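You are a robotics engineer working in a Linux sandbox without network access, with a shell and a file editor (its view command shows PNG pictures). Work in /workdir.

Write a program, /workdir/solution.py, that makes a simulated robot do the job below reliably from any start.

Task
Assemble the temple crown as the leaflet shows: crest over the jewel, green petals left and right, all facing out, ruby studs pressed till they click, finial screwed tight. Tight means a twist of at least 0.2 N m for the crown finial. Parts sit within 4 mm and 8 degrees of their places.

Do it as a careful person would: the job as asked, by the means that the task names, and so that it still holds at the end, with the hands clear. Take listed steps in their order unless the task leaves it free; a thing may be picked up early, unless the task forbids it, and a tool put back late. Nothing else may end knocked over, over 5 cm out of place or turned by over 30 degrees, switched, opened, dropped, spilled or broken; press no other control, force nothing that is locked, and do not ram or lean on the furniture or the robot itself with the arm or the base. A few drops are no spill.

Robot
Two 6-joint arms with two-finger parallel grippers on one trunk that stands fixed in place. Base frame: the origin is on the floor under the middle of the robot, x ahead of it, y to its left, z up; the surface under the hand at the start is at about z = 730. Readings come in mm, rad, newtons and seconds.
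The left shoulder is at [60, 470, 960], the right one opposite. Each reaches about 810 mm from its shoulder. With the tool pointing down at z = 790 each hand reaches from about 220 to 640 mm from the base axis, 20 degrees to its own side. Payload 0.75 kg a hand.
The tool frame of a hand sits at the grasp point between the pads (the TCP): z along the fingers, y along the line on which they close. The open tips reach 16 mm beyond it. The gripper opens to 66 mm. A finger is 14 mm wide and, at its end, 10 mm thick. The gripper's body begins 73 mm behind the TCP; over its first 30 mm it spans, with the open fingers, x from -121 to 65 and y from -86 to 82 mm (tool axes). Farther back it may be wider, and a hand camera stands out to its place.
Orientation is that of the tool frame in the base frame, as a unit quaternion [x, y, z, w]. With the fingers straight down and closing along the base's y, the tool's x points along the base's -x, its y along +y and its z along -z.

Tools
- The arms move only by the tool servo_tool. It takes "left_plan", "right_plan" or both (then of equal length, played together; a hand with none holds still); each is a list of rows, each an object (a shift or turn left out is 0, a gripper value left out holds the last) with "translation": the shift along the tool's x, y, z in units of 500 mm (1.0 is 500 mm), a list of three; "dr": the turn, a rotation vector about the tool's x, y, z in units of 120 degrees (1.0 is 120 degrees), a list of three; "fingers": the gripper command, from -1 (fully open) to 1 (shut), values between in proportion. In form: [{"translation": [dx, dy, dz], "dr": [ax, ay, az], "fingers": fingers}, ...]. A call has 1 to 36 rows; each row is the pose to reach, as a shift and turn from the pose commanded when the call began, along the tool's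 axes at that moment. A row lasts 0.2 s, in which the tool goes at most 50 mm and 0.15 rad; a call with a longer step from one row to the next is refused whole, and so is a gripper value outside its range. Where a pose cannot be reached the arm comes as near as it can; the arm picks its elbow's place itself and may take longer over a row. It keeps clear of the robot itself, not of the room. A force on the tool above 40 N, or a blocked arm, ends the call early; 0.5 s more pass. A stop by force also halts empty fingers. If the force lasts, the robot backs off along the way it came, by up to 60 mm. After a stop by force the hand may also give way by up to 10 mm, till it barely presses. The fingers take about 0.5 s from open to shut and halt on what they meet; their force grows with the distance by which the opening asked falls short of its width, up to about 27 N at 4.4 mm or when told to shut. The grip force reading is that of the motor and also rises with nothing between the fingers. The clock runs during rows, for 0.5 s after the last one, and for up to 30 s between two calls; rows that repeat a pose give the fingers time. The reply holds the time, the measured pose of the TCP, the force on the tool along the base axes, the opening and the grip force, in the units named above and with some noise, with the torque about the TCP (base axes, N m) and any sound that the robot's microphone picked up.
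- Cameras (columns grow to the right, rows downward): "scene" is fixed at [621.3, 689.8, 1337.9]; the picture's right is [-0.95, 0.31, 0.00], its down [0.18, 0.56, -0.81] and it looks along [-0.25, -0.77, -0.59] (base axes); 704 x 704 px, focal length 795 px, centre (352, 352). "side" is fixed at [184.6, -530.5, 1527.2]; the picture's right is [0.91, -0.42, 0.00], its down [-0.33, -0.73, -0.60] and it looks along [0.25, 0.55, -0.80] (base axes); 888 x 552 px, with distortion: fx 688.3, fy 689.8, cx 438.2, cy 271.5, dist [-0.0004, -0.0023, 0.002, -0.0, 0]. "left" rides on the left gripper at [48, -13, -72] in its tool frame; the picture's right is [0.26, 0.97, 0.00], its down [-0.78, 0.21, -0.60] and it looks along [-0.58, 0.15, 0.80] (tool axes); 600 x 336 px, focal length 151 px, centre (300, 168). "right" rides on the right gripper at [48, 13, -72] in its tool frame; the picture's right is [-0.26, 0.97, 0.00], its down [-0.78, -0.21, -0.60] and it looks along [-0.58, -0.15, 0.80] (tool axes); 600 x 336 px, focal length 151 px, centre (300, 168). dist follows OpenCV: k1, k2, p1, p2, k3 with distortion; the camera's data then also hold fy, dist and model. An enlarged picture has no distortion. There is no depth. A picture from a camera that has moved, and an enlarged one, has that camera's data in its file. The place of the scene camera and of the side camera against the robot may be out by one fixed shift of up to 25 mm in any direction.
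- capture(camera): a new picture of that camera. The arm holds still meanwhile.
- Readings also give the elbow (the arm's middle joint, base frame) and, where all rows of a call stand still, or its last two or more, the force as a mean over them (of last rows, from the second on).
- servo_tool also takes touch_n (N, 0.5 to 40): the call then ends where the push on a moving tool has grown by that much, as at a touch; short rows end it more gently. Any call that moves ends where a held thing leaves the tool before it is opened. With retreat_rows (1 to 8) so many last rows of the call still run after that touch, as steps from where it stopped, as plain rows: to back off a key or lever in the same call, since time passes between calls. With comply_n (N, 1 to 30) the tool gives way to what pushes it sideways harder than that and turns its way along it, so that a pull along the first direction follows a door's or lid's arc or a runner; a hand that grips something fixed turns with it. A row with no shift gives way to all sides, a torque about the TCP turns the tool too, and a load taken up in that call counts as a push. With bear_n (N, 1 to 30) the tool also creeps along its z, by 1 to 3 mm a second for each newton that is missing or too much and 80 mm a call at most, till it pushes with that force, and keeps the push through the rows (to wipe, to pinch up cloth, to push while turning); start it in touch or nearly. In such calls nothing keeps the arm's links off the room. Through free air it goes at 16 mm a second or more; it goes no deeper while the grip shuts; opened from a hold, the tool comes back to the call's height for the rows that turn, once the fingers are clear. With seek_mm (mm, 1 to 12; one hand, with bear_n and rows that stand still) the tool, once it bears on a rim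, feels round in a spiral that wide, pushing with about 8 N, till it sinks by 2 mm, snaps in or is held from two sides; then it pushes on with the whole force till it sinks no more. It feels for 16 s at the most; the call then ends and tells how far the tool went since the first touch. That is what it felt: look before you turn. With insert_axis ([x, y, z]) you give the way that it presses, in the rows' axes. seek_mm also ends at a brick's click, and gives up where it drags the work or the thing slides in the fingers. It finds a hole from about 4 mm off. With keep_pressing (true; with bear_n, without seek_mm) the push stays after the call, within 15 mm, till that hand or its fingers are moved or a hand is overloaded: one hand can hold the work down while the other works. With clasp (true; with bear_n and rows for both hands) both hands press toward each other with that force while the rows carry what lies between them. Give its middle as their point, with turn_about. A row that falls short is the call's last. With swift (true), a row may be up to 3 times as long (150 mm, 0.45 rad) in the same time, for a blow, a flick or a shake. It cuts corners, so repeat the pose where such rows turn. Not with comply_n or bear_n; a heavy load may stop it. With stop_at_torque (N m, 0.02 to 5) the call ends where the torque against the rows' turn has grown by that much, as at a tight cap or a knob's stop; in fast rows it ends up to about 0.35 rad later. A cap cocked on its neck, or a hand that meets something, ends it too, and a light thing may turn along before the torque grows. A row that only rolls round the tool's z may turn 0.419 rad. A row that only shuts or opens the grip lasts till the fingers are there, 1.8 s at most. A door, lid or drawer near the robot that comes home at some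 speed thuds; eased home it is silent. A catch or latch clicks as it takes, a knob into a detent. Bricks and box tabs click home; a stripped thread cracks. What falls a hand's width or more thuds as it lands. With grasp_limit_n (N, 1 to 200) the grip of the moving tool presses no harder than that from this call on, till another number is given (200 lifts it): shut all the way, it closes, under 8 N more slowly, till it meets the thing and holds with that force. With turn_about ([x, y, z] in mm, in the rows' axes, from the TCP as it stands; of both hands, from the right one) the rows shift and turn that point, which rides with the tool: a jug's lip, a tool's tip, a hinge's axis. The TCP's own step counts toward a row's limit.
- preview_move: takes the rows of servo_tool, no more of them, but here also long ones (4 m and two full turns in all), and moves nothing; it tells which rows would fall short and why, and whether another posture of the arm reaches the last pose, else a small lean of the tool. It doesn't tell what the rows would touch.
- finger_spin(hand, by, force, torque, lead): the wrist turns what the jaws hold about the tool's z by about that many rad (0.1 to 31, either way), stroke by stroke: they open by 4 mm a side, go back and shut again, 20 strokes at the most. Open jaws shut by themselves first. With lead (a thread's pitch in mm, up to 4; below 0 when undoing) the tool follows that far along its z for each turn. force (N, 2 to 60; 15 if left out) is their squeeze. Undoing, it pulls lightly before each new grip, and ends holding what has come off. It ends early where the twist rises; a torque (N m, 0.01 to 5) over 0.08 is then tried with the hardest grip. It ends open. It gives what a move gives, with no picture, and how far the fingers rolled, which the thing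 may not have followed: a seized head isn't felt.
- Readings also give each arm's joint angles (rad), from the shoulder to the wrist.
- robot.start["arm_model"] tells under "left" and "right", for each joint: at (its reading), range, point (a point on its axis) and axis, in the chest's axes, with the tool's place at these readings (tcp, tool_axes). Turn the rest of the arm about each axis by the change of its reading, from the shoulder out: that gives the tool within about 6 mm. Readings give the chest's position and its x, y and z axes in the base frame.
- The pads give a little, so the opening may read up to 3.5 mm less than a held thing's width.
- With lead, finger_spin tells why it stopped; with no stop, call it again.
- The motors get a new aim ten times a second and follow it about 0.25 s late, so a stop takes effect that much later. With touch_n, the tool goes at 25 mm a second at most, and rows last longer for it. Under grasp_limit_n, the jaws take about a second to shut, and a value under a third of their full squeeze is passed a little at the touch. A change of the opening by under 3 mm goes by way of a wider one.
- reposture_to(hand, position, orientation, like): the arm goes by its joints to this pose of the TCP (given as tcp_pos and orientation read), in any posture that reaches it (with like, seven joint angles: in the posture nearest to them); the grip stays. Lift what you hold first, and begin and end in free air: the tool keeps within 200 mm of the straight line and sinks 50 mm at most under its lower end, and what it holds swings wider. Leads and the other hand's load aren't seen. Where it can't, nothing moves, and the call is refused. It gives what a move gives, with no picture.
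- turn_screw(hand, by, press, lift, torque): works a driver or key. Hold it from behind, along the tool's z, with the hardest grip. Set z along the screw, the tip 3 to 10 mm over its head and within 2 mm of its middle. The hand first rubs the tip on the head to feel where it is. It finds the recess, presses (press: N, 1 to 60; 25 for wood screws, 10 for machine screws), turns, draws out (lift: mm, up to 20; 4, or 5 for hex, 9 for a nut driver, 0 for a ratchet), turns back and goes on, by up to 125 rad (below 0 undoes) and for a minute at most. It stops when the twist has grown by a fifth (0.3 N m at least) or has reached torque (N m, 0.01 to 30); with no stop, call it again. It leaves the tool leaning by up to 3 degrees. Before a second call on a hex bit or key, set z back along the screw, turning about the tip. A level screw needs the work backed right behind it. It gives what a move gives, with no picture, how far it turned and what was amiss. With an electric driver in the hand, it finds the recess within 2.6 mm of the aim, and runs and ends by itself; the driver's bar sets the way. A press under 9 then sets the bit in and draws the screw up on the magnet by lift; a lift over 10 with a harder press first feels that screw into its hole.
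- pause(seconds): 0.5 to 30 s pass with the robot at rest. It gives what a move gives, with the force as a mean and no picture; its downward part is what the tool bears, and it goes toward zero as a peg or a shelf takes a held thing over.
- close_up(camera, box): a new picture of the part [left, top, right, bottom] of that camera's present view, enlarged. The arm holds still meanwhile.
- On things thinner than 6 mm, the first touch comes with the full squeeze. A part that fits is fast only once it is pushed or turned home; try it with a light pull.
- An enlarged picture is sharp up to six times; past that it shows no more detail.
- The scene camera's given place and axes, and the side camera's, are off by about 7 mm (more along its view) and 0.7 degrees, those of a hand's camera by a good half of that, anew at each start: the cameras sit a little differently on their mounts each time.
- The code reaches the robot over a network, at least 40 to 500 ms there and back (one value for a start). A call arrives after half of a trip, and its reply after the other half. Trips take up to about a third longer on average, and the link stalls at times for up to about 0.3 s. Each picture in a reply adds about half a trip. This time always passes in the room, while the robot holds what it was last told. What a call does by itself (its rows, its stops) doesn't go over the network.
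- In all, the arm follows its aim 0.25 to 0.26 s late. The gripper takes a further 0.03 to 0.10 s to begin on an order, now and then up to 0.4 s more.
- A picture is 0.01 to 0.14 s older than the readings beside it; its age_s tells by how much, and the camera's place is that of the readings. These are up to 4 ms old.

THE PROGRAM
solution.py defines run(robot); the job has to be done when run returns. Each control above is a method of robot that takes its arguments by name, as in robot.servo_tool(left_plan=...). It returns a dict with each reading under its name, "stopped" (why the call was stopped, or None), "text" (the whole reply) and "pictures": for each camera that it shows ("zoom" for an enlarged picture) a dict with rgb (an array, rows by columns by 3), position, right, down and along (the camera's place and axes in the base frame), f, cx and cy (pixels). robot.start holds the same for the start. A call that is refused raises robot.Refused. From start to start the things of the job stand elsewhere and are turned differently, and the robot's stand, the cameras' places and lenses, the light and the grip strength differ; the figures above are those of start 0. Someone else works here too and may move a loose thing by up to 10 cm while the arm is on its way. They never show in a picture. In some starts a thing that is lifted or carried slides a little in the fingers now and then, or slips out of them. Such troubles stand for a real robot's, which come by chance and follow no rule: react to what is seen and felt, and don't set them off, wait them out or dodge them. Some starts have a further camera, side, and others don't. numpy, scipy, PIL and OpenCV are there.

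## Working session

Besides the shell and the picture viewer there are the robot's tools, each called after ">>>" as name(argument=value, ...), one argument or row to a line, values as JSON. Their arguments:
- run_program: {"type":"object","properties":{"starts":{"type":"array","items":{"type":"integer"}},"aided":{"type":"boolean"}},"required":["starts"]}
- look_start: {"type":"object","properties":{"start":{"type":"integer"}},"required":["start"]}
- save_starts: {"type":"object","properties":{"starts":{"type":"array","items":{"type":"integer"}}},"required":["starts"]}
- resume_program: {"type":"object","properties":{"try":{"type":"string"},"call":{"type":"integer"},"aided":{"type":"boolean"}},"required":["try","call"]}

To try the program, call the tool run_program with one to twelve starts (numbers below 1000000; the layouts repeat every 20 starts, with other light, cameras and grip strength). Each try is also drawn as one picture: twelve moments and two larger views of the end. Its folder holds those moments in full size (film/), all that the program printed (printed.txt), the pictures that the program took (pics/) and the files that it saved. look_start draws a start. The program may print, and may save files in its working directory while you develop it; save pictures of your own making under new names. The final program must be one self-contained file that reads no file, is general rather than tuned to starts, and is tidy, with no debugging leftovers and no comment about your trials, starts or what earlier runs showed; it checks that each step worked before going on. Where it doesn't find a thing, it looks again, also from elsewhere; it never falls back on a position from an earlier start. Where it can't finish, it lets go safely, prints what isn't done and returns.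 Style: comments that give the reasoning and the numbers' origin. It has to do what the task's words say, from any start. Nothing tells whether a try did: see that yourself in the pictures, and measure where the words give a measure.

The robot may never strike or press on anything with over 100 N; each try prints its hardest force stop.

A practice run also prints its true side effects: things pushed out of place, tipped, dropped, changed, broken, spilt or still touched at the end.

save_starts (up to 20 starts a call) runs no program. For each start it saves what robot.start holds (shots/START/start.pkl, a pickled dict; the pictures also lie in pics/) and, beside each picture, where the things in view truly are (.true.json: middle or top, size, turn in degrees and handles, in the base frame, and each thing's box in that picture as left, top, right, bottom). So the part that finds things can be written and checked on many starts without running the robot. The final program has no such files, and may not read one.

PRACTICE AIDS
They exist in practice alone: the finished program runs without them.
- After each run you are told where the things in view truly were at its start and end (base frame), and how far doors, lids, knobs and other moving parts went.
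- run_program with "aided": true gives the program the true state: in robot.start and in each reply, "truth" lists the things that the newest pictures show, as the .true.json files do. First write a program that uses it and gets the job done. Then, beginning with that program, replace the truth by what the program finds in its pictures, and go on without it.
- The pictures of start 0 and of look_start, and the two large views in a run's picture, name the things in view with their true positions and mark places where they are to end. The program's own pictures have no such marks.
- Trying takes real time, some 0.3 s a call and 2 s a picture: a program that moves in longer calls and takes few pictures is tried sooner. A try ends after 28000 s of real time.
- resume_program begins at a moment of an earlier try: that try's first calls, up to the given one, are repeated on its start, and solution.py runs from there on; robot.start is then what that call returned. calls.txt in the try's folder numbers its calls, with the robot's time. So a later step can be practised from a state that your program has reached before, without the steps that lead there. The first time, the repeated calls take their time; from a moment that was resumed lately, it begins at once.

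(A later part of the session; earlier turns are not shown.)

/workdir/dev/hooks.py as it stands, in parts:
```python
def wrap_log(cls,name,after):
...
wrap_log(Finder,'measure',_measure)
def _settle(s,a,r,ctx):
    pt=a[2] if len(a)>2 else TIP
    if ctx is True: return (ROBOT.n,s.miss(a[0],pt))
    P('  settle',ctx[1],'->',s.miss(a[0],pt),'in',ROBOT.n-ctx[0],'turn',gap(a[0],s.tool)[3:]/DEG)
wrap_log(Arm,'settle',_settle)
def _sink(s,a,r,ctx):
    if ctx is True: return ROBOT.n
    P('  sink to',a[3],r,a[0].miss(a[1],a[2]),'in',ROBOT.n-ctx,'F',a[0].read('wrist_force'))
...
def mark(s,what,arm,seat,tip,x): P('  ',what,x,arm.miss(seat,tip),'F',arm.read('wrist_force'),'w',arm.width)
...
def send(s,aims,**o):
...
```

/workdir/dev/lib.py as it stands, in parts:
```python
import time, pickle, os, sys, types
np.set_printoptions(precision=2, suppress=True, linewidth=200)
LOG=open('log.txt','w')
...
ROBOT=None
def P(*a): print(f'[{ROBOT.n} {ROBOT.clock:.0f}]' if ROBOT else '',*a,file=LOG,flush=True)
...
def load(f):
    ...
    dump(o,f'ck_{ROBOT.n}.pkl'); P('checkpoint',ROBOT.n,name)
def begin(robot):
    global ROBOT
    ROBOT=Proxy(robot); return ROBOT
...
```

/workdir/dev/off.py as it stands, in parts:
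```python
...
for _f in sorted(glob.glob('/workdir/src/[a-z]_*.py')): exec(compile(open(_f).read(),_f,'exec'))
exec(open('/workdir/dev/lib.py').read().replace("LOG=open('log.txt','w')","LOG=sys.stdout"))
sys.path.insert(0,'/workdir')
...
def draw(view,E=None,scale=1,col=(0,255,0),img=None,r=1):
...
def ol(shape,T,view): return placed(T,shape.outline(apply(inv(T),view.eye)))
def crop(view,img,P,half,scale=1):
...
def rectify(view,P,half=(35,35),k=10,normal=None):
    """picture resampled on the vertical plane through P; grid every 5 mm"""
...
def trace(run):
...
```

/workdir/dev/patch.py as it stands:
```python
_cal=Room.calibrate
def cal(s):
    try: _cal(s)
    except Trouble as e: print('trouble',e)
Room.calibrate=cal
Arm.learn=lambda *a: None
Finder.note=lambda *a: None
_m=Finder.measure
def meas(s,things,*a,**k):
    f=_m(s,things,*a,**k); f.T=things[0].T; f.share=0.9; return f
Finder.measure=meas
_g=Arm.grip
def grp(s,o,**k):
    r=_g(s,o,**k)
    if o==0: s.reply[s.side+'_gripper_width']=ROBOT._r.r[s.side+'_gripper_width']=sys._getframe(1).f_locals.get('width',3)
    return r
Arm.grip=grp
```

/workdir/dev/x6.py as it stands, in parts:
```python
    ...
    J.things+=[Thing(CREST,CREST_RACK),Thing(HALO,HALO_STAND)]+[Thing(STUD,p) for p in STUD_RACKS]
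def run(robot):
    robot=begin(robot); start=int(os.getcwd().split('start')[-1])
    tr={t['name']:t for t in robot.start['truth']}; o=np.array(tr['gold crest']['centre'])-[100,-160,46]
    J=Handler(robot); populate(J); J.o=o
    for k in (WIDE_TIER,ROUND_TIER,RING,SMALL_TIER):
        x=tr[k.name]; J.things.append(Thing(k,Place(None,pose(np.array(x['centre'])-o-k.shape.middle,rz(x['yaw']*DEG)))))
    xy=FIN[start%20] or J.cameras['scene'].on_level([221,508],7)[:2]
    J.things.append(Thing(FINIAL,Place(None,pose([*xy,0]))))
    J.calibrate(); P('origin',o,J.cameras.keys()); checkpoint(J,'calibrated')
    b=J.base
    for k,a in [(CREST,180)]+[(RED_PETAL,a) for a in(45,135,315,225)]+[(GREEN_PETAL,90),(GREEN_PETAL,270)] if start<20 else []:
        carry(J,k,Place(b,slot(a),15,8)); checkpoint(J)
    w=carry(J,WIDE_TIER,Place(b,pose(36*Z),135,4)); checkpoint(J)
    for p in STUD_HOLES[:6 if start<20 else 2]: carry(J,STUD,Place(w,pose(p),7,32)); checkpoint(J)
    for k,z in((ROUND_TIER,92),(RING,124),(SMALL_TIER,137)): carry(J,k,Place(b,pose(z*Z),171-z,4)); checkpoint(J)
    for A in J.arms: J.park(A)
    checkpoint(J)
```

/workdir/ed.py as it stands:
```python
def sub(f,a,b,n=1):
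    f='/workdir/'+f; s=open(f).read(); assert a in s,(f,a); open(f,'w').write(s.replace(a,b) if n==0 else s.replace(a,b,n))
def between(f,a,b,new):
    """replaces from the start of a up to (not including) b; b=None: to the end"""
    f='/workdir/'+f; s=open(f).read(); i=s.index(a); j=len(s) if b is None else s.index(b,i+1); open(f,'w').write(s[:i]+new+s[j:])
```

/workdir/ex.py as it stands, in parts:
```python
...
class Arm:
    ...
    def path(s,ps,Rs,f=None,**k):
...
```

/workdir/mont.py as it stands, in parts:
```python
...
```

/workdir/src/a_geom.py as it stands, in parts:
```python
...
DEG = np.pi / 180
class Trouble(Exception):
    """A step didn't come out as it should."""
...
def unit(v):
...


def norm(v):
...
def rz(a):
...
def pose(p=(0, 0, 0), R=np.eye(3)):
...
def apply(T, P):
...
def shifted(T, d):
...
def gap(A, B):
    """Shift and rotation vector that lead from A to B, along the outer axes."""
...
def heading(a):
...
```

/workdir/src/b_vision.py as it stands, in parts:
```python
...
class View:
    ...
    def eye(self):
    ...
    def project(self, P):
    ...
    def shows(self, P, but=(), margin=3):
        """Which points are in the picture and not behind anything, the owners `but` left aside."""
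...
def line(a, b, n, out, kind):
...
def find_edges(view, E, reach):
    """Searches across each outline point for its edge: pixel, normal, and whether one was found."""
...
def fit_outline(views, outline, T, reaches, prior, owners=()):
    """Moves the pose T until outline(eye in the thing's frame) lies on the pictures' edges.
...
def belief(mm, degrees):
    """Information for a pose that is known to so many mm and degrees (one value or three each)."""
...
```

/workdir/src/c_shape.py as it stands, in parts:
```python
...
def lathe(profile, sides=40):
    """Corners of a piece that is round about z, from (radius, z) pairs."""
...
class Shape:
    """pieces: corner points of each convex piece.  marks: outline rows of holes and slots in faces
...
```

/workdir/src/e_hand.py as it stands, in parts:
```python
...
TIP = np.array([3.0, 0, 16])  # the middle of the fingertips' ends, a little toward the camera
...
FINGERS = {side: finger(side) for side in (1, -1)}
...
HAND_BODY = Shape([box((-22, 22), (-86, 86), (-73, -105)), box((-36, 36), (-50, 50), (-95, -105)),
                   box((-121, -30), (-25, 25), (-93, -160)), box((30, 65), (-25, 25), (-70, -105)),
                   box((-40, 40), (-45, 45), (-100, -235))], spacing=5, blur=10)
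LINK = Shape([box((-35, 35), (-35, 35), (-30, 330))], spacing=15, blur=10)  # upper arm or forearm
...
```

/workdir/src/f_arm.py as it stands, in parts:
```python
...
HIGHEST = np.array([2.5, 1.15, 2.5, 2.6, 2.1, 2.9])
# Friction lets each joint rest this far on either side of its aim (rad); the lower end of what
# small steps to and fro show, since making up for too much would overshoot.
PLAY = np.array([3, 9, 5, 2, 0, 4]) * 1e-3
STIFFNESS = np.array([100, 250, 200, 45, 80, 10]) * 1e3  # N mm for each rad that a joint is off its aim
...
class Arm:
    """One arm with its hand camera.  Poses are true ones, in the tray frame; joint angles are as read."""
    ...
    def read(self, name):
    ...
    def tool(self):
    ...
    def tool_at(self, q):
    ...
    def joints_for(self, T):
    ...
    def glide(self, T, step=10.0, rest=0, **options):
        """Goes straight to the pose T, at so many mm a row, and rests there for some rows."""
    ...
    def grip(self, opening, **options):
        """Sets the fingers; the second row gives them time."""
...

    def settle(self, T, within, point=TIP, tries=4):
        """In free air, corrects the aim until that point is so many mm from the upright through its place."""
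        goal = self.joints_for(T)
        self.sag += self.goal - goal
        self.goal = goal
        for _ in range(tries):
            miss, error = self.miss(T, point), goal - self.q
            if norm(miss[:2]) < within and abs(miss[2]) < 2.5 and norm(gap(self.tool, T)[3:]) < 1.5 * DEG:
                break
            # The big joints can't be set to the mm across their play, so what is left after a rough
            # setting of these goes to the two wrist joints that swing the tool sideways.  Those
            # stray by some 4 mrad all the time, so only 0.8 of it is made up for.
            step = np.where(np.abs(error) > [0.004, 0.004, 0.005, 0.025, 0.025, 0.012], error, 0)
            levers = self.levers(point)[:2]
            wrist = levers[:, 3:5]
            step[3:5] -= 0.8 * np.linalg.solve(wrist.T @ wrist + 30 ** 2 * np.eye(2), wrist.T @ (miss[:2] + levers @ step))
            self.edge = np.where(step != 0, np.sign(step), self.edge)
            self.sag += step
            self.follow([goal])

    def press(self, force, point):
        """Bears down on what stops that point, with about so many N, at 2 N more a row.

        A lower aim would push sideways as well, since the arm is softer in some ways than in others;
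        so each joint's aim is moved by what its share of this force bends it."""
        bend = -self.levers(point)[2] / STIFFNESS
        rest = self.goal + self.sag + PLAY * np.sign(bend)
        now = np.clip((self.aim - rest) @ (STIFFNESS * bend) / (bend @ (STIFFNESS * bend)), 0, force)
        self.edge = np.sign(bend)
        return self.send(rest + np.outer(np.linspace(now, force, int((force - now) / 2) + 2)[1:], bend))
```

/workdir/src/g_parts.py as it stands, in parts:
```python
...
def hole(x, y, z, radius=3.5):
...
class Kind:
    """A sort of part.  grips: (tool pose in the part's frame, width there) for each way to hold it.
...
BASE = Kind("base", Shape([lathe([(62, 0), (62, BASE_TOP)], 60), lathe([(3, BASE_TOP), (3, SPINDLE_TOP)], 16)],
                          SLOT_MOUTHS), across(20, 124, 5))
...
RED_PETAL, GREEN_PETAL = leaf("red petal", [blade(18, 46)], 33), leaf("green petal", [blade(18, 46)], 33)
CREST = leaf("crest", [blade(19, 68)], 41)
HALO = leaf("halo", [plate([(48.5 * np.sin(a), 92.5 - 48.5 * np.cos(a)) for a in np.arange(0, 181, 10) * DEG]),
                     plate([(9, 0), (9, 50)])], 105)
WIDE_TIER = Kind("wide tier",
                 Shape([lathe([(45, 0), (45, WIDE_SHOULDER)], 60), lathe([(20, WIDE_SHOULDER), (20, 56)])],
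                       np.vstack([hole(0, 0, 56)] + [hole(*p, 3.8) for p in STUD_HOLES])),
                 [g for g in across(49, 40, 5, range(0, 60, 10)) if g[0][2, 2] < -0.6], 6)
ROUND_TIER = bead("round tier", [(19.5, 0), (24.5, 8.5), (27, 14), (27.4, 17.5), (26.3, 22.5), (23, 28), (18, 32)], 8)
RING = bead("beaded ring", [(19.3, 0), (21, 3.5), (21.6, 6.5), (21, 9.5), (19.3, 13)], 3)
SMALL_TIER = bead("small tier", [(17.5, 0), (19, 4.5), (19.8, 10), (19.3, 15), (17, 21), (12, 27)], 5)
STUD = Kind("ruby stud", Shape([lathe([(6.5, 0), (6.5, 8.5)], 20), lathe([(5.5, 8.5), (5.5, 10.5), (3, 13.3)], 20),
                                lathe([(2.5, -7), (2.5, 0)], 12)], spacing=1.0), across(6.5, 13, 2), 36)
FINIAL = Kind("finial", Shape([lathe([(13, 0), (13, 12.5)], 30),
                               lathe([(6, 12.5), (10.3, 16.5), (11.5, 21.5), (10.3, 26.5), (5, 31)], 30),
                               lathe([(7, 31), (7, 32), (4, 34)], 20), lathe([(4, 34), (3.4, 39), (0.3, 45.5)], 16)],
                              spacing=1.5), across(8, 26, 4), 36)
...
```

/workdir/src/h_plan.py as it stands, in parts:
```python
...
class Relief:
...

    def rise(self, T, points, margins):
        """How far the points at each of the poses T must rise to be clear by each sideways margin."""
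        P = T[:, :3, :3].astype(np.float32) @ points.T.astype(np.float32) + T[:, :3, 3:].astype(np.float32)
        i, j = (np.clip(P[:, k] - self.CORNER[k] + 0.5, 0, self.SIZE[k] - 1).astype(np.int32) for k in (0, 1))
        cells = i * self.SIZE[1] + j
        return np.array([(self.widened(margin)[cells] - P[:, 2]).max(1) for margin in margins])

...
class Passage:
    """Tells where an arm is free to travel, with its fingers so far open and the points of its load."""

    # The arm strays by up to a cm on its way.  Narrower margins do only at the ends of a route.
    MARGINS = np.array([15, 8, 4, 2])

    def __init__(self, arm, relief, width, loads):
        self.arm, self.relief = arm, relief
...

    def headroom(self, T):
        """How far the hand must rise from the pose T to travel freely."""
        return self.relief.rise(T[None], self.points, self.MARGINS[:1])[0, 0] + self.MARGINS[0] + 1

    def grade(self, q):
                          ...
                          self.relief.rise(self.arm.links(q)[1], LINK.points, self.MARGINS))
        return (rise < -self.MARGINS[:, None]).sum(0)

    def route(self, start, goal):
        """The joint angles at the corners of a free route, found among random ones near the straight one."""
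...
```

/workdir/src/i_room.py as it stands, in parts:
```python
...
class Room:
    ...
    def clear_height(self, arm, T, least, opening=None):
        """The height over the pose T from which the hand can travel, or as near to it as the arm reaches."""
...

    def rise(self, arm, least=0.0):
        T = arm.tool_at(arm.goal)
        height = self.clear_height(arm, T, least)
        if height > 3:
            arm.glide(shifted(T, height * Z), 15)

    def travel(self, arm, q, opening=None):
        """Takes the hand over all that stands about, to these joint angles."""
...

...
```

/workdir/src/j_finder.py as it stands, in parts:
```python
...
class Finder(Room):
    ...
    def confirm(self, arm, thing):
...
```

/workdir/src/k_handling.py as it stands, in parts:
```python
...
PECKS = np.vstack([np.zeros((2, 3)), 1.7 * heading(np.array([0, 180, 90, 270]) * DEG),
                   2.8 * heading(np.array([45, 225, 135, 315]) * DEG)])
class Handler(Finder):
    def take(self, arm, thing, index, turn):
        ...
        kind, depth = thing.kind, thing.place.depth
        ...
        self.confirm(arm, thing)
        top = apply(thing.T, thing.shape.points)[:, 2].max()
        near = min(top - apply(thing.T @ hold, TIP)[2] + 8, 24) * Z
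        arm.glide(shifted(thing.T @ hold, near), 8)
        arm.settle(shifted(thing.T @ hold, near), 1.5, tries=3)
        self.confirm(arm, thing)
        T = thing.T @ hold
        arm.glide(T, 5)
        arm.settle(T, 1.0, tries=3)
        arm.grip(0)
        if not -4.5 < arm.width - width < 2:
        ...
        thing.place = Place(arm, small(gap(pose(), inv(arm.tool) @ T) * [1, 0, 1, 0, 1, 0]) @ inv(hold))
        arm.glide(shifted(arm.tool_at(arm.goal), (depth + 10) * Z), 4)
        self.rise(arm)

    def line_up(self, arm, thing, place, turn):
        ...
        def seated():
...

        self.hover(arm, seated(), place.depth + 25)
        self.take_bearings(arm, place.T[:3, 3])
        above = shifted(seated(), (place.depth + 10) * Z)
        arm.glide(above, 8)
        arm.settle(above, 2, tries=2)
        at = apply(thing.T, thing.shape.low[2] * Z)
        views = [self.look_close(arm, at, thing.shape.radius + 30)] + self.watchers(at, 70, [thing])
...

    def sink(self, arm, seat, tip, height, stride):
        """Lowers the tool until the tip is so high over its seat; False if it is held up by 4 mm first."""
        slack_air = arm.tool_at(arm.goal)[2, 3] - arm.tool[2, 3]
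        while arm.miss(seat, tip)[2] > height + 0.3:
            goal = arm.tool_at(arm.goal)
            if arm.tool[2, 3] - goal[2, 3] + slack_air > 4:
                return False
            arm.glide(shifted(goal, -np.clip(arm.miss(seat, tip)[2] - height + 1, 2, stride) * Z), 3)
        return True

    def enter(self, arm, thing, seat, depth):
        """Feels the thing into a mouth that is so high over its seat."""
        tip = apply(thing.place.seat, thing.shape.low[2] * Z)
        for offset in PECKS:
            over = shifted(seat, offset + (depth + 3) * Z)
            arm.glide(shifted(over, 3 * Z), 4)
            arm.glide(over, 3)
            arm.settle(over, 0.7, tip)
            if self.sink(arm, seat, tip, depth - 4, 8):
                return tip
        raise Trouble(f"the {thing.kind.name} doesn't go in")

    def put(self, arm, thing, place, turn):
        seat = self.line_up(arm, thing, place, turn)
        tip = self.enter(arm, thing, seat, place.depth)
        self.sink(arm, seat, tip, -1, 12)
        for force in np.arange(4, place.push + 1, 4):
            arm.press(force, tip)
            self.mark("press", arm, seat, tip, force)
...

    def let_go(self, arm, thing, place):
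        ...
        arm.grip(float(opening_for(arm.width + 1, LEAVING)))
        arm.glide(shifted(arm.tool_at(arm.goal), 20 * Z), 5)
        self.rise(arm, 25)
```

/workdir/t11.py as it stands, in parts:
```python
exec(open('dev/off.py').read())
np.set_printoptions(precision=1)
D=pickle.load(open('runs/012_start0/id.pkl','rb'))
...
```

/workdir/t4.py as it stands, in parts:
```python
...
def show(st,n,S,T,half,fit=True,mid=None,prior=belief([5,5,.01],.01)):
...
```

View /workdir/v/a.png

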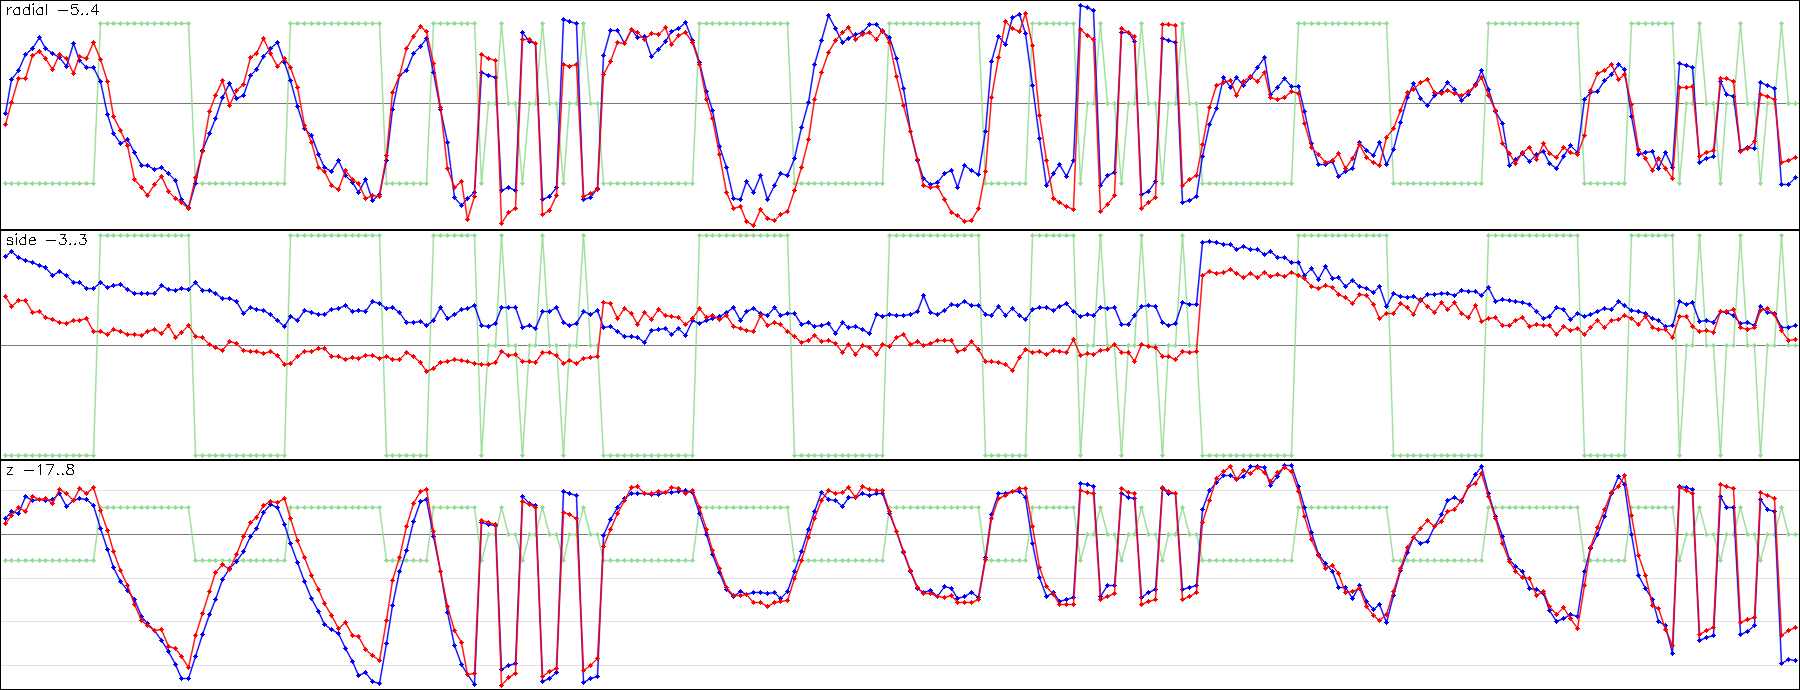

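```bash
cd /workdir && python3 - <<'E'
from ed import *
sub('src/f_arm.py','''# Friction lets each joint rest this far on either side of its aim (rad); the lower end of what
# small steps to and fro show, since making up for too much would overshoot.
PLAY = np.array([3, 9, 5, 2, 0, 4]) * 1e-3''','''# Friction lets each joint rest this far on either side of its aim (rad), as steps to and fro show.
PLAY = np.array([3, 11.5, 8, 1.5, 1.5, 4]) * 1e-3''')
between('src/f_arm.py','    def settle(','    def press(','''    def steer(self, T, drop, point):
        """One step down the upright through the pose T, which also corrects the aim sideways."""
        level = shifted(T, self.miss(T, point)[2] * Z)
        here, goal = self.joints_for(level), self.joints_for(shifted(level, -drop * Z))
        error, miss = here - self.q, self.miss(T, point)[:2]
        # Each move strays by some 0.4 mm, so a small miss is only made up for in part.
        gain = np.interp(norm(miss), [0.5, 2], [0.5, 0.9])
        step = goal - here + gain * error
        # Turning a joint back across its play is unsure by mm.  So for a small error the stiff joints
        # wait, and the two that swing the tool sideways at the wrist stand in for them.
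        step[(step * self.edge < 0) & (np.abs(step) < [0.005, 0.015, 0.015, 0, 0, 0.012])] = 0
        levers = self.levers(point)[:2]
        wrist = levers[:, 3:5]
        step[3:5] -= np.linalg.solve(wrist.T @ wrist + 30 ** 2 * np.eye(2), wrist.T @ (gain * miss + levers @ step))
        edge = np.where(step != 0, np.sign(step), self.edge)
        aim = self.aim + step + PLAY * (edge - self.edge)
        self.goal, self.sag, self.edge = goal, aim - goal - PLAY * edge, edge
        if not self.send(np.linspace(self.aim, aim, int(drop / 8) + 2)[1:]):
            raise Trouble(f"the {self.side} hand was stopped on its way down")

    def descend(self, T, height, within, point=TIP):
        """Goes down through free air until that point is so high over where it is at the pose T, and
        no more than `within` aside.  The arm repeats to half a mm as long as it keeps going one way."""
        spare = 3
        for _ in range(25):
            miss = self.miss(T, point)
            left = miss[2] - height
            if left > 0.4 + within / 2:
                self.steer(T, min(left, max(0.6 * left, 2.5 * within)), point)
            elif norm(miss[:2]) > within and spare:
                self.steer(T, 0, point)
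                spare -= 1
            else:
                return

    def lift(self, height, step=15.0):
        """Raises the tool by so many mm as read, which may take a higher aim than that."""
        top = self.tool[2, 3] + height
        for _ in range(3):
            if top - self.tool[2, 3] > 2.5:
                self.glide(shifted(self.tool_at(self.goal), (top - self.tool[2, 3]) * Z), step)

''')
between('src/i_room.py','    def rise(self','    def travel(','''    def rise(self, arm, least=0.0):
        arm.lift(self.clear_height(arm, arm.tool, least))

''')
sub('src/h_plan.py','''    # The arm strays by up to a cm on its way.  Narrower margins do only at the ends of a route.
    MARGINS = np.array([15, 8, 4, 2])
''','''    # On its way the arm strays by up to a cm sideways and sags by up to 15 mm.  The narrower
    # margins do only near the ends of a route.
    ASIDE, BELOW = (15, 8, 4, 2), np.array([22, 12, 6, 2])
''')
sub('src/h_plan.py','self.MARGINS[:1])[0, 0] + self.MARGINS[0] + 1','self.ASIDE[:1])[0, 0] + self.BELOW[0] + 1')
sub('src/h_plan.py','(rise < -self.MARGINS[:, None])','(rise < -self.BELOW[:, None])')
sub('src/h_plan.py','self.MARGINS','self.ASIDE',0)
between('src/k_handling.py','        top = apply(','        arm.grip(0)','''        top = apply(thing.T, thing.shape.points)[:, 2].max()
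        arm.descend(thing.T @ hold, min(top - apply(thing.T @ hold, TIP)[2] + 10, 26), 3)
        self.confirm(arm, thing)
        T = thing.T @ hold
        arm.descend(T, 0, 1.0)
''')
sub('src/k_handling.py','''        arm.glide(shifted(arm.tool_at(arm.goal), (depth + 10) * Z), 4)
''','''        arm.lift(depth + 10, 4)
''')
sub('src/k_handling.py','''        above = shifted(seated(), (place.depth + 10) * Z)
        arm.glide(above, 8)
        arm.settle(above, 2, tries=2)
''','''        arm.descend(seated(), place.depth + 13, 3)
''')
sub('src/k_handling.py','place.depth + 25)','place.depth + 35)')
between('src/k_handling.py','    def sink(','    def put(','''    def sink(self, arm, seat, tip, height, stride):
        """Lowers the tool until the tip is so high over its seat; False if it is held up on the way."""
        held_up = 0
        while held_up < 3:
            before = arm.miss(seat, tip)[2]
            if before < height + 0.3:
                return True
            drop = np.clip(before - height + 0.5, 2, stride)
            arm.glide(shifted(arm.tool_at(arm.goal), -drop * Z), 3)
            fall = before - arm.miss(seat, tip)[2]
            held_up = held_up + drop - fall if fall < drop / 2 else 0
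        return False

    def enter(self, arm, thing, seat, depth):
        """Feels the thing into a mouth that is so high over its seat."""
        tip = apply(thing.place.seat, thing.shape.low[2] * Z)
        for offset in PECKS:
            arm.descend(shifted(seat, offset), depth + 1.8, 0.6, tip)
            # On the mouth's chamfer it takes a few N to make the arm give way sideways.
            if not self.sink(arm, seat, tip, depth - 4, 2.5):
                arm.press(5, tip)
                self.mark("nudge", arm, seat, tip, 5)
            if arm.miss(seat, tip)[2] < depth - 3:
                return tip
            arm.lift(12, 5)
        raise Trouble(f"the {thing.kind.name} doesn't go in")

''')
sub('src/k_handling.py','''        arm.glide(shifted(arm.tool_at(arm.goal), 20 * Z), 5)
''','''        arm.lift(20, 5)
''')
between('dev/hooks.py','def _settle','def _sink','''def _settle(s,a,r,ctx):
    pt=a[3] if len(a)>3 else TIP
    if ctx is True: return (ROBOT.n,s.miss(a[0],pt))
    if a[2]<2: P('  descend',ctx[1],'->',s.miss(a[0],pt),'in',ROBOT.n-ctx[0],'turn',gap(a[0],s.tool)[3:]/DEG)
wrap_log(Arm,'descend',_settle)
''')
sub('dev/lib.py','def begin(robot):','''def guarded(f):
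    def run(robot):
        import traceback
        try: f(robot)
        except Exception: P('CRASH',traceback.format_exc())
    return run
def begin(robot):''')
sub('dev/x6.py','def run(robot):','@guarded\ndef run(robot):')
sub('dev/lib.py','precision=2','precision=1')
E
./build.sh dev/lib.py dev/hooks.py dev/x6.py && python3 dev/mock.py 0 "exec(open('/workdir/dev/patch.py').read())" ; grep -c "==" /tmp/m_start0/log.txt; tail -3 /tmp/m_start0/log.txt
```

```text
trouble the left hand's camera doesn't make out the tray
17
[641 728]   truth [] model [392.  -26.  895.5] base [0. 0.] 0.0
[641 728] checkpoint 641 
[642 733] checkpoint 642 
```

```bash
cd /workdir && cat >> dev/off.py <<'E'
KINDS={k.name:k for k in (BASE,RED_PETAL,GREEN_PETAL,CREST,HALO,WIDE_TIER,ROUND_TIER,RING,SMALL_TIER,STUD,FINIAL)}
def overlay(f,size=450,zoom=1.25,fit=True,all=False,kind=None,prior=None):
    v=load(f) if isinstance(f,str) else f; name,T=v.things[0]; sh=(kind or KINDS[name]).shape; v.solids=[]
    if fit:
        ft=fit_outline([v],sh.outline,T,(8,5,3,2),belief(2,2) if prior is None else prior); T=ft.T
    m=apply(T,sh.middle); k=size/2/(sh.radius*zoom*v.f/norm(m-v.eye))
    img=draw(v,ol(sh,T,v),k,r=1.2)
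    if all:
        for n,TT in v.things[1:]: img=draw(v,ol(KINDS[n].shape,TT,v),k,(255,255,0),img,1)
    im=crop(v,img,m,size//2,k).copy(); cv2.putText(im,(os.path.basename(f)[:9] if isinstance(f,str) else '')+(f' {ft.share:.2f}' if fit else ''),(3,14),0,0.5,(0,0,255)); return im
def sheet(ims,cols,out='/workdir/v/a.png'):
    ims=list(ims); ims+=[ims[0]*0]*(-len(ims)%cols); cv2.imwrite(out,np.vstack([np.hstack(ims[i:i+cols]) for i in range(0,len(ims),cols)]))
E
cat > t12.py <<'E'
exec(open('dev/off.py').read())
fs=sorted(glob.glob('runs/013_start20/p*wide*'))[:5]+sorted(glob.glob('runs/013_start39/p*wide*'))[1:2]+sorted(glob.glob('runs/013_start20/p*stud*'))[:4]+sorted(glob.glob('runs/013_start39/p*stud*'))[1:3]
sheet([overlay(f) for f in fs],4)
E
rm v/a.png; python3 t12.py
```

```text
(no output)
```

View /workdir/v/a.png

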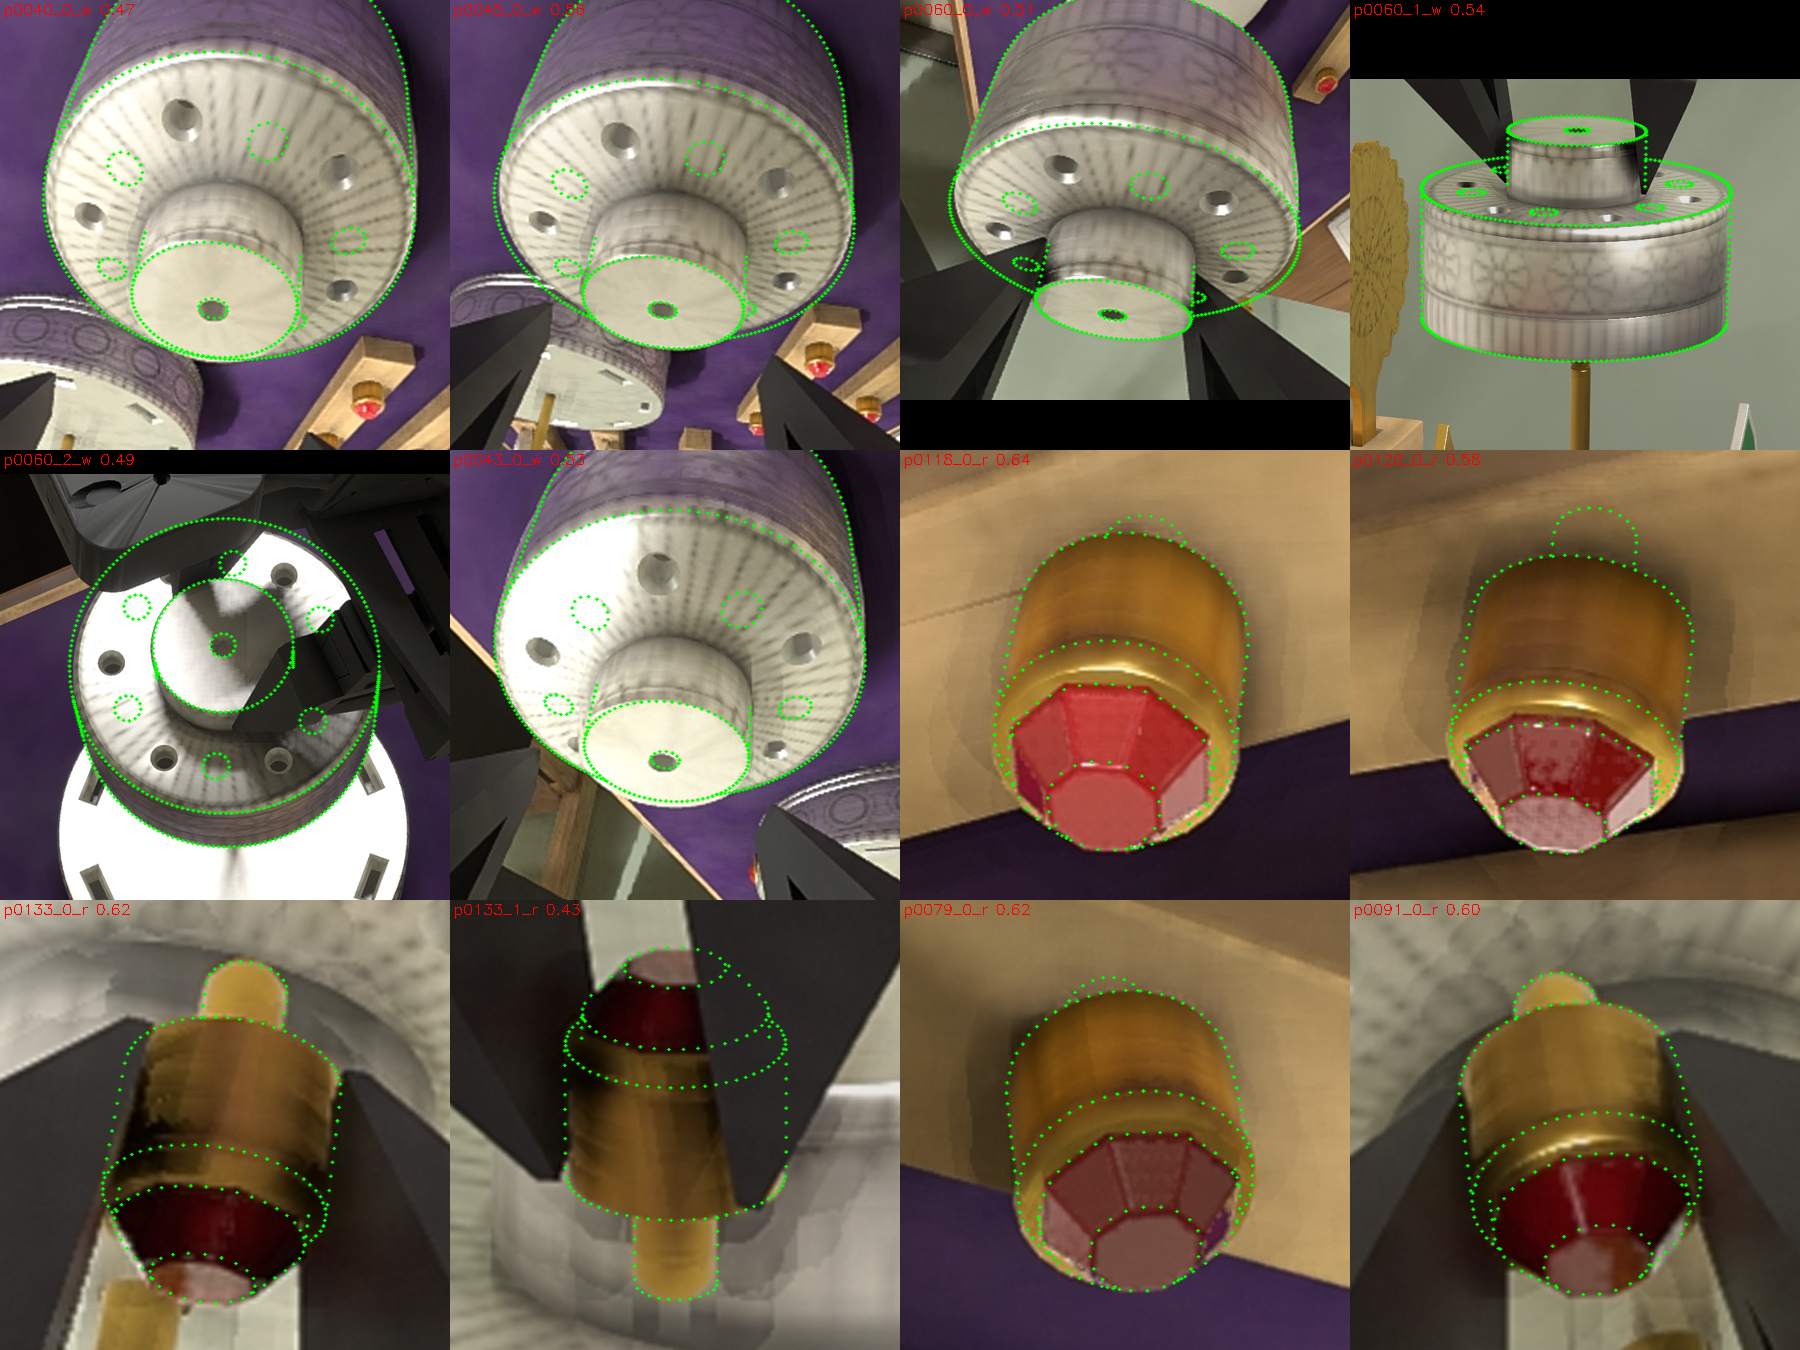

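```bash
cd /workdir && cat >> dev/off.py <<'E'
def refine(make,x0,views,step=0.6,rounds=3,prior=None):
    """coordinate search of shape parameters; views: [(view,T)]"""
    views=[list(v) for v in views]; x=np.array(x0,float)
    def score(x,keep=False):
        sh=make(x); tot=0;n=0
        for p in views:
            v,T=p; f=fit_outline([v],sh.outline,T,(4,3,2) if keep else (2,),belief(2,2) if prior is None else prior)
            if keep: p[1]=f.T
            E=ol(sh,f.T,v); E=E[v.shows(E[:,:3],['me'])]; u,nn,ok=find_edges(v,E,3); r=((u-v.project(E[:,:3]))*nn).sum(1)
            tot+=(ok*np.exp(-r**2/2/0.8**2)).mean()
        return tot/len(views)
    for r in range(rounds):
        best=score(x,True); best=score(x)
        for i in range(len(x)):
            for s in (1,-1):
                moved=False
                while True:
                    y=x.copy(); y[i]+=s*step; sc=score(y)
                    if sc>best+1e-4: best,x,moved=sc,y,True
                    else: break
                if moved: break
        print(np.round(x,2).tolist(),round(best,3)); step*=0.55
    return x,views
def with_fingers(f):
    v=load(f); fi=[T for o,_,T in v.solids if o in('left','right')]; so=[]
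    for side in('left','right'):
        Ts=[T for o,_,T in v.solids if o==side]; so+=[(side,sh,T) for sh,T in zip([FINGERS[1],FINGERS[-1],HAND_BODY,LINK,LINK],Ts)]
    v.solids=so+[(o,KINDS[o].shape,T) for o,_,T in v.solids if o in KINDS and norm(T[:3,3]-v.things[0][1][:3,3])>0.01]
    return v
E
cat > t13.py <<'E'
exec(open('dev/off.py').read())
fs=sorted(glob.glob('runs/013_start20/p*wide*'))[:5]+sorted(glob.glob('runs/013_start39/p*wide*'))[:5]
def make(x):
    R,zs,c,rn,H,cn,rc,zh,rh,r0=x
    return Shape([lathe([(R,0),(R,zs-c),(R-c,zs)],60),lathe([(rn,zs),(rn,H-cn),(rn-cn,H)])],np.vstack([hole(0,0,H,r0)]+[hole(*(rc*heading(a*DEG)+zh*Z),rh) for a in range(30,360,60)]))
x0=[45,39.5,1.2,20,56,0.8,31,39.5,3.8,3.5]
V=[]
for f in fs:
    v=with_fingers(f); T=v.things[0][1]@pose(R=rz(30*DEG)); V.append((v,fit_outline([v],make(x0).outline,T,(10,8,5,3),belief(2,4)).T))
x,V=refine(make,x0,V)
k=Kind('w',make(x),[(pose(),1)])
for v,T in V: v.things=[('w',T)]
sheet([overlay(v,kind=k) for v,T in V[:8]],4)
E
rm v/a.png; time python3 t13.py
```

```text
[45.0, 40.1, 3.0, 21.2, 56.6, 0.8, 31.0, 39.5, 3.8, 3.5] 0.537
[45.0, 39.77, 2.67, 21.2, 56.93, 1.13, 31.0, 39.5, 3.8, 3.5] 0.598
[44.82, 39.77, 2.67, 21.2, 56.93, 1.13, 31.0, 39.5, 3.8, 3.5] 0.608
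real	0m45.454s
user	0m45.170s
sys	0m0.249s
```

View /workdir/v/a.png

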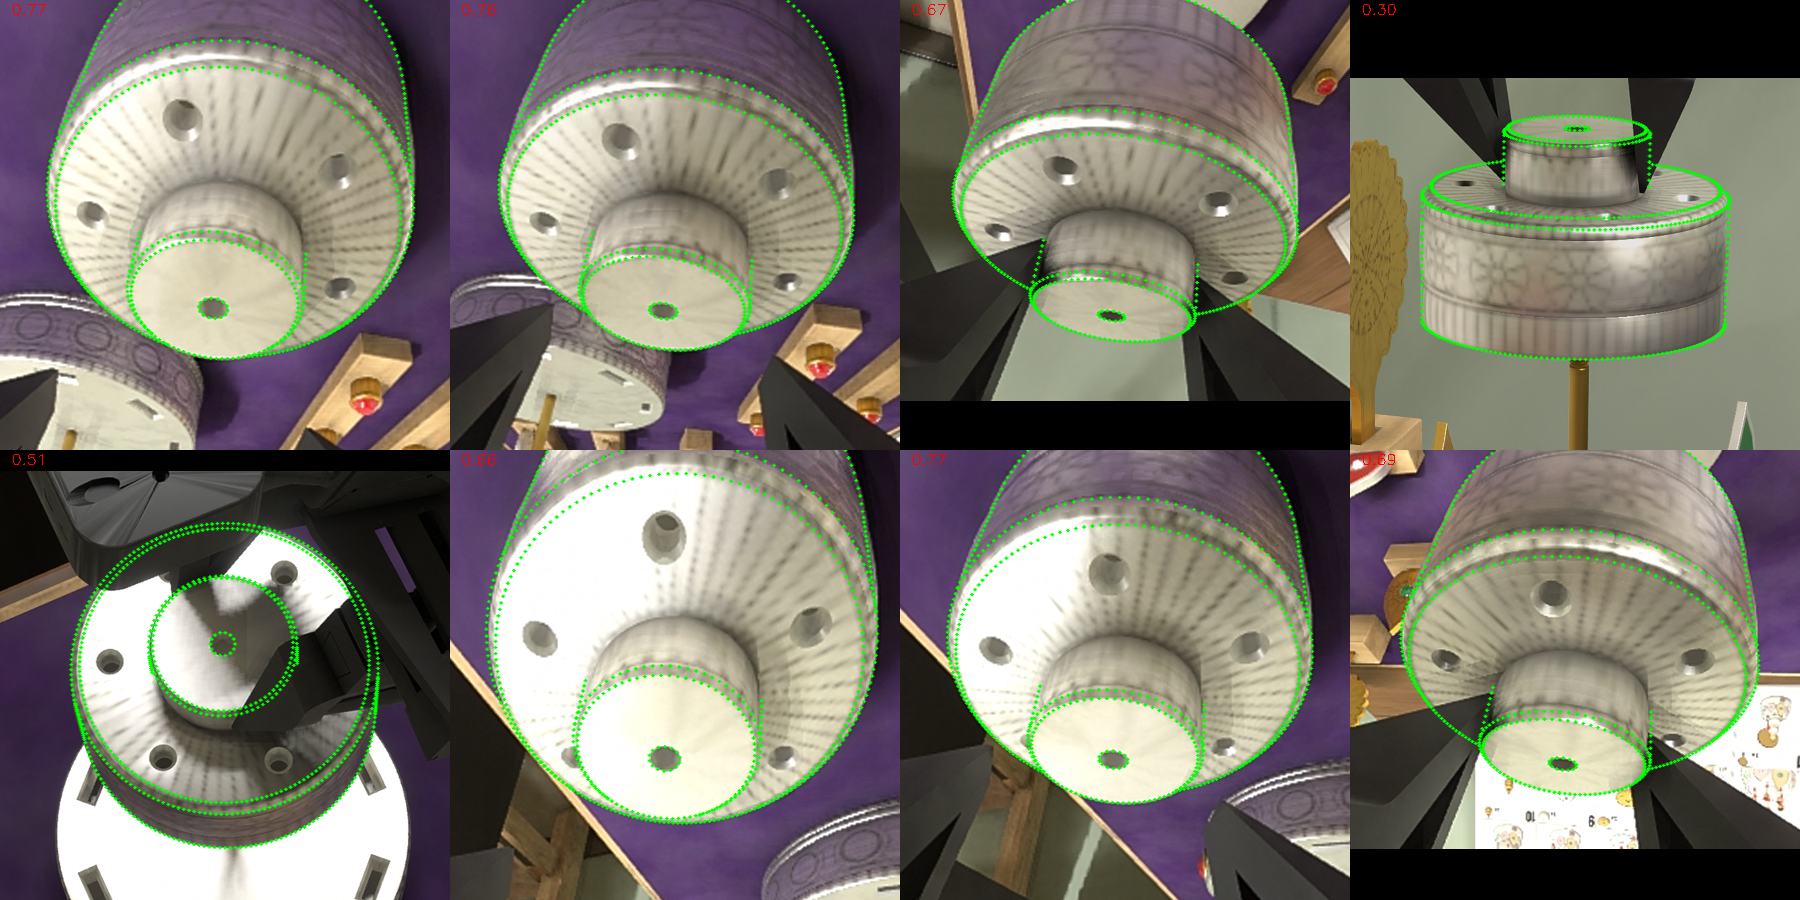

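```bash
cd /workdir && cat > t14.py <<'E'
exec(open('dev/off.py').read())
v=load('runs/013_start20/p0060_1_widetier.pkl'); T=v.things[0][1]
sh=Shape([lathe([(45,0),(45,37)],60)],hole(0,0,56)); v.solids=[]
T=fit_outline([v],sh.outline,T,(6,4,3),belief(2,2)).T
im=rectify(v,apply(T,[0,0,30]),(55,40),14)
for z in (0,37,40,56):
    cv2.line(im,(0,(70-z)*14),(120,(70-z)*14),(0,0,255))
print(np.degrees(np.arcsin(unit(v.eye-T[:3,3])[2])))
cv2.imwrite('v/a.png',im)
E
rm v/a.png; python3 t14.py
```

```text
15.64406711037895
```

View /workdir/v/a.png

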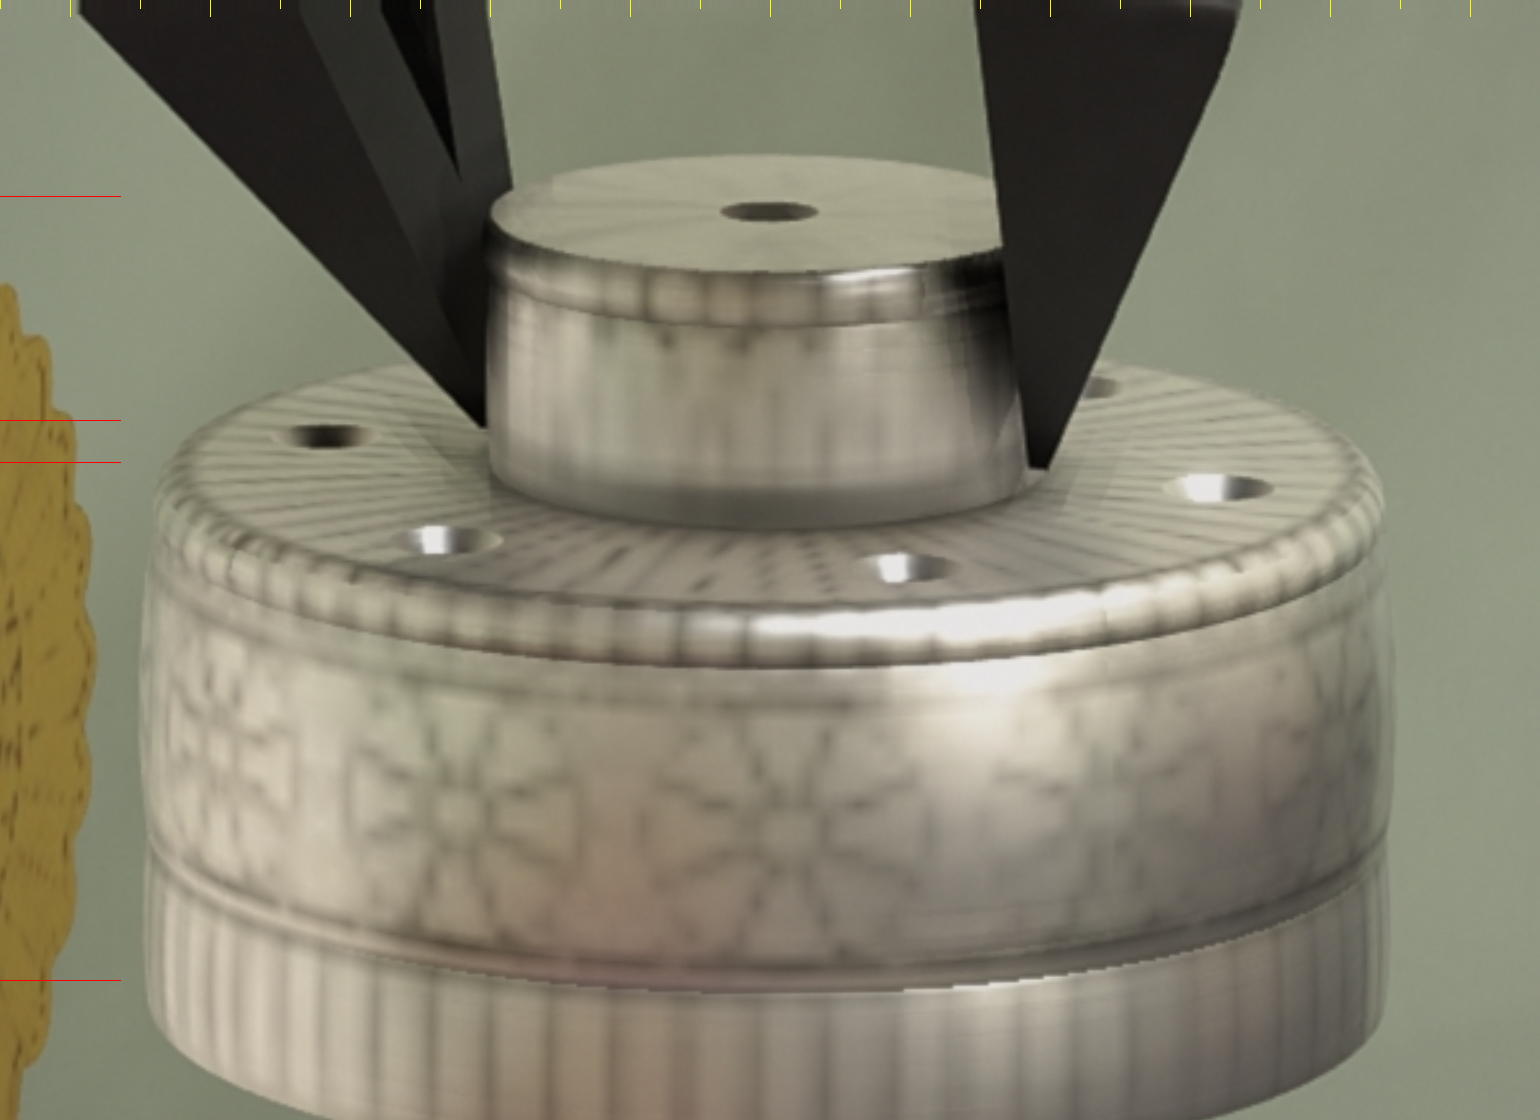

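```bash
cd /workdir && python3 - <<'E'
from ed import *
between('t13.py','def make','V=[]','''def make(x):
    zs,rc,rh,rr,dz,R,r0,rn=x
    return Shape([lathe([(R-0.4,0),(R,20),(R-0.6,zs-4),(rr+0.9,zs-1),(rr,zs)][:3]+[(rr,zs)],60),lathe([(rn,zs),(rn,56)])],np.vstack([hole(0,0,56,r0)]+[hole(*(rc*heading(a*DEG)+zs*Z),rh) for a in range(30,360,60)]))
x0=[38,32,3.8,42.5,0,44.8,3.5,20]
''')
E
rm v/a.png; time python3 t13.py
```

```text
[38.0, 32.6, 3.8, 42.5, 0.0, 44.8, 3.5, 20.0] 0.711
[38.33, 32.93, 3.8, 42.5, 0.0, 45.13, 3.5, 20.0] 0.723
[38.33, 32.93, 3.98, 42.68, 0.0, 45.13, 3.5, 20.0] 0.743
real	0m28.611s
user	0m28.369s
sys	0m0.231s
```

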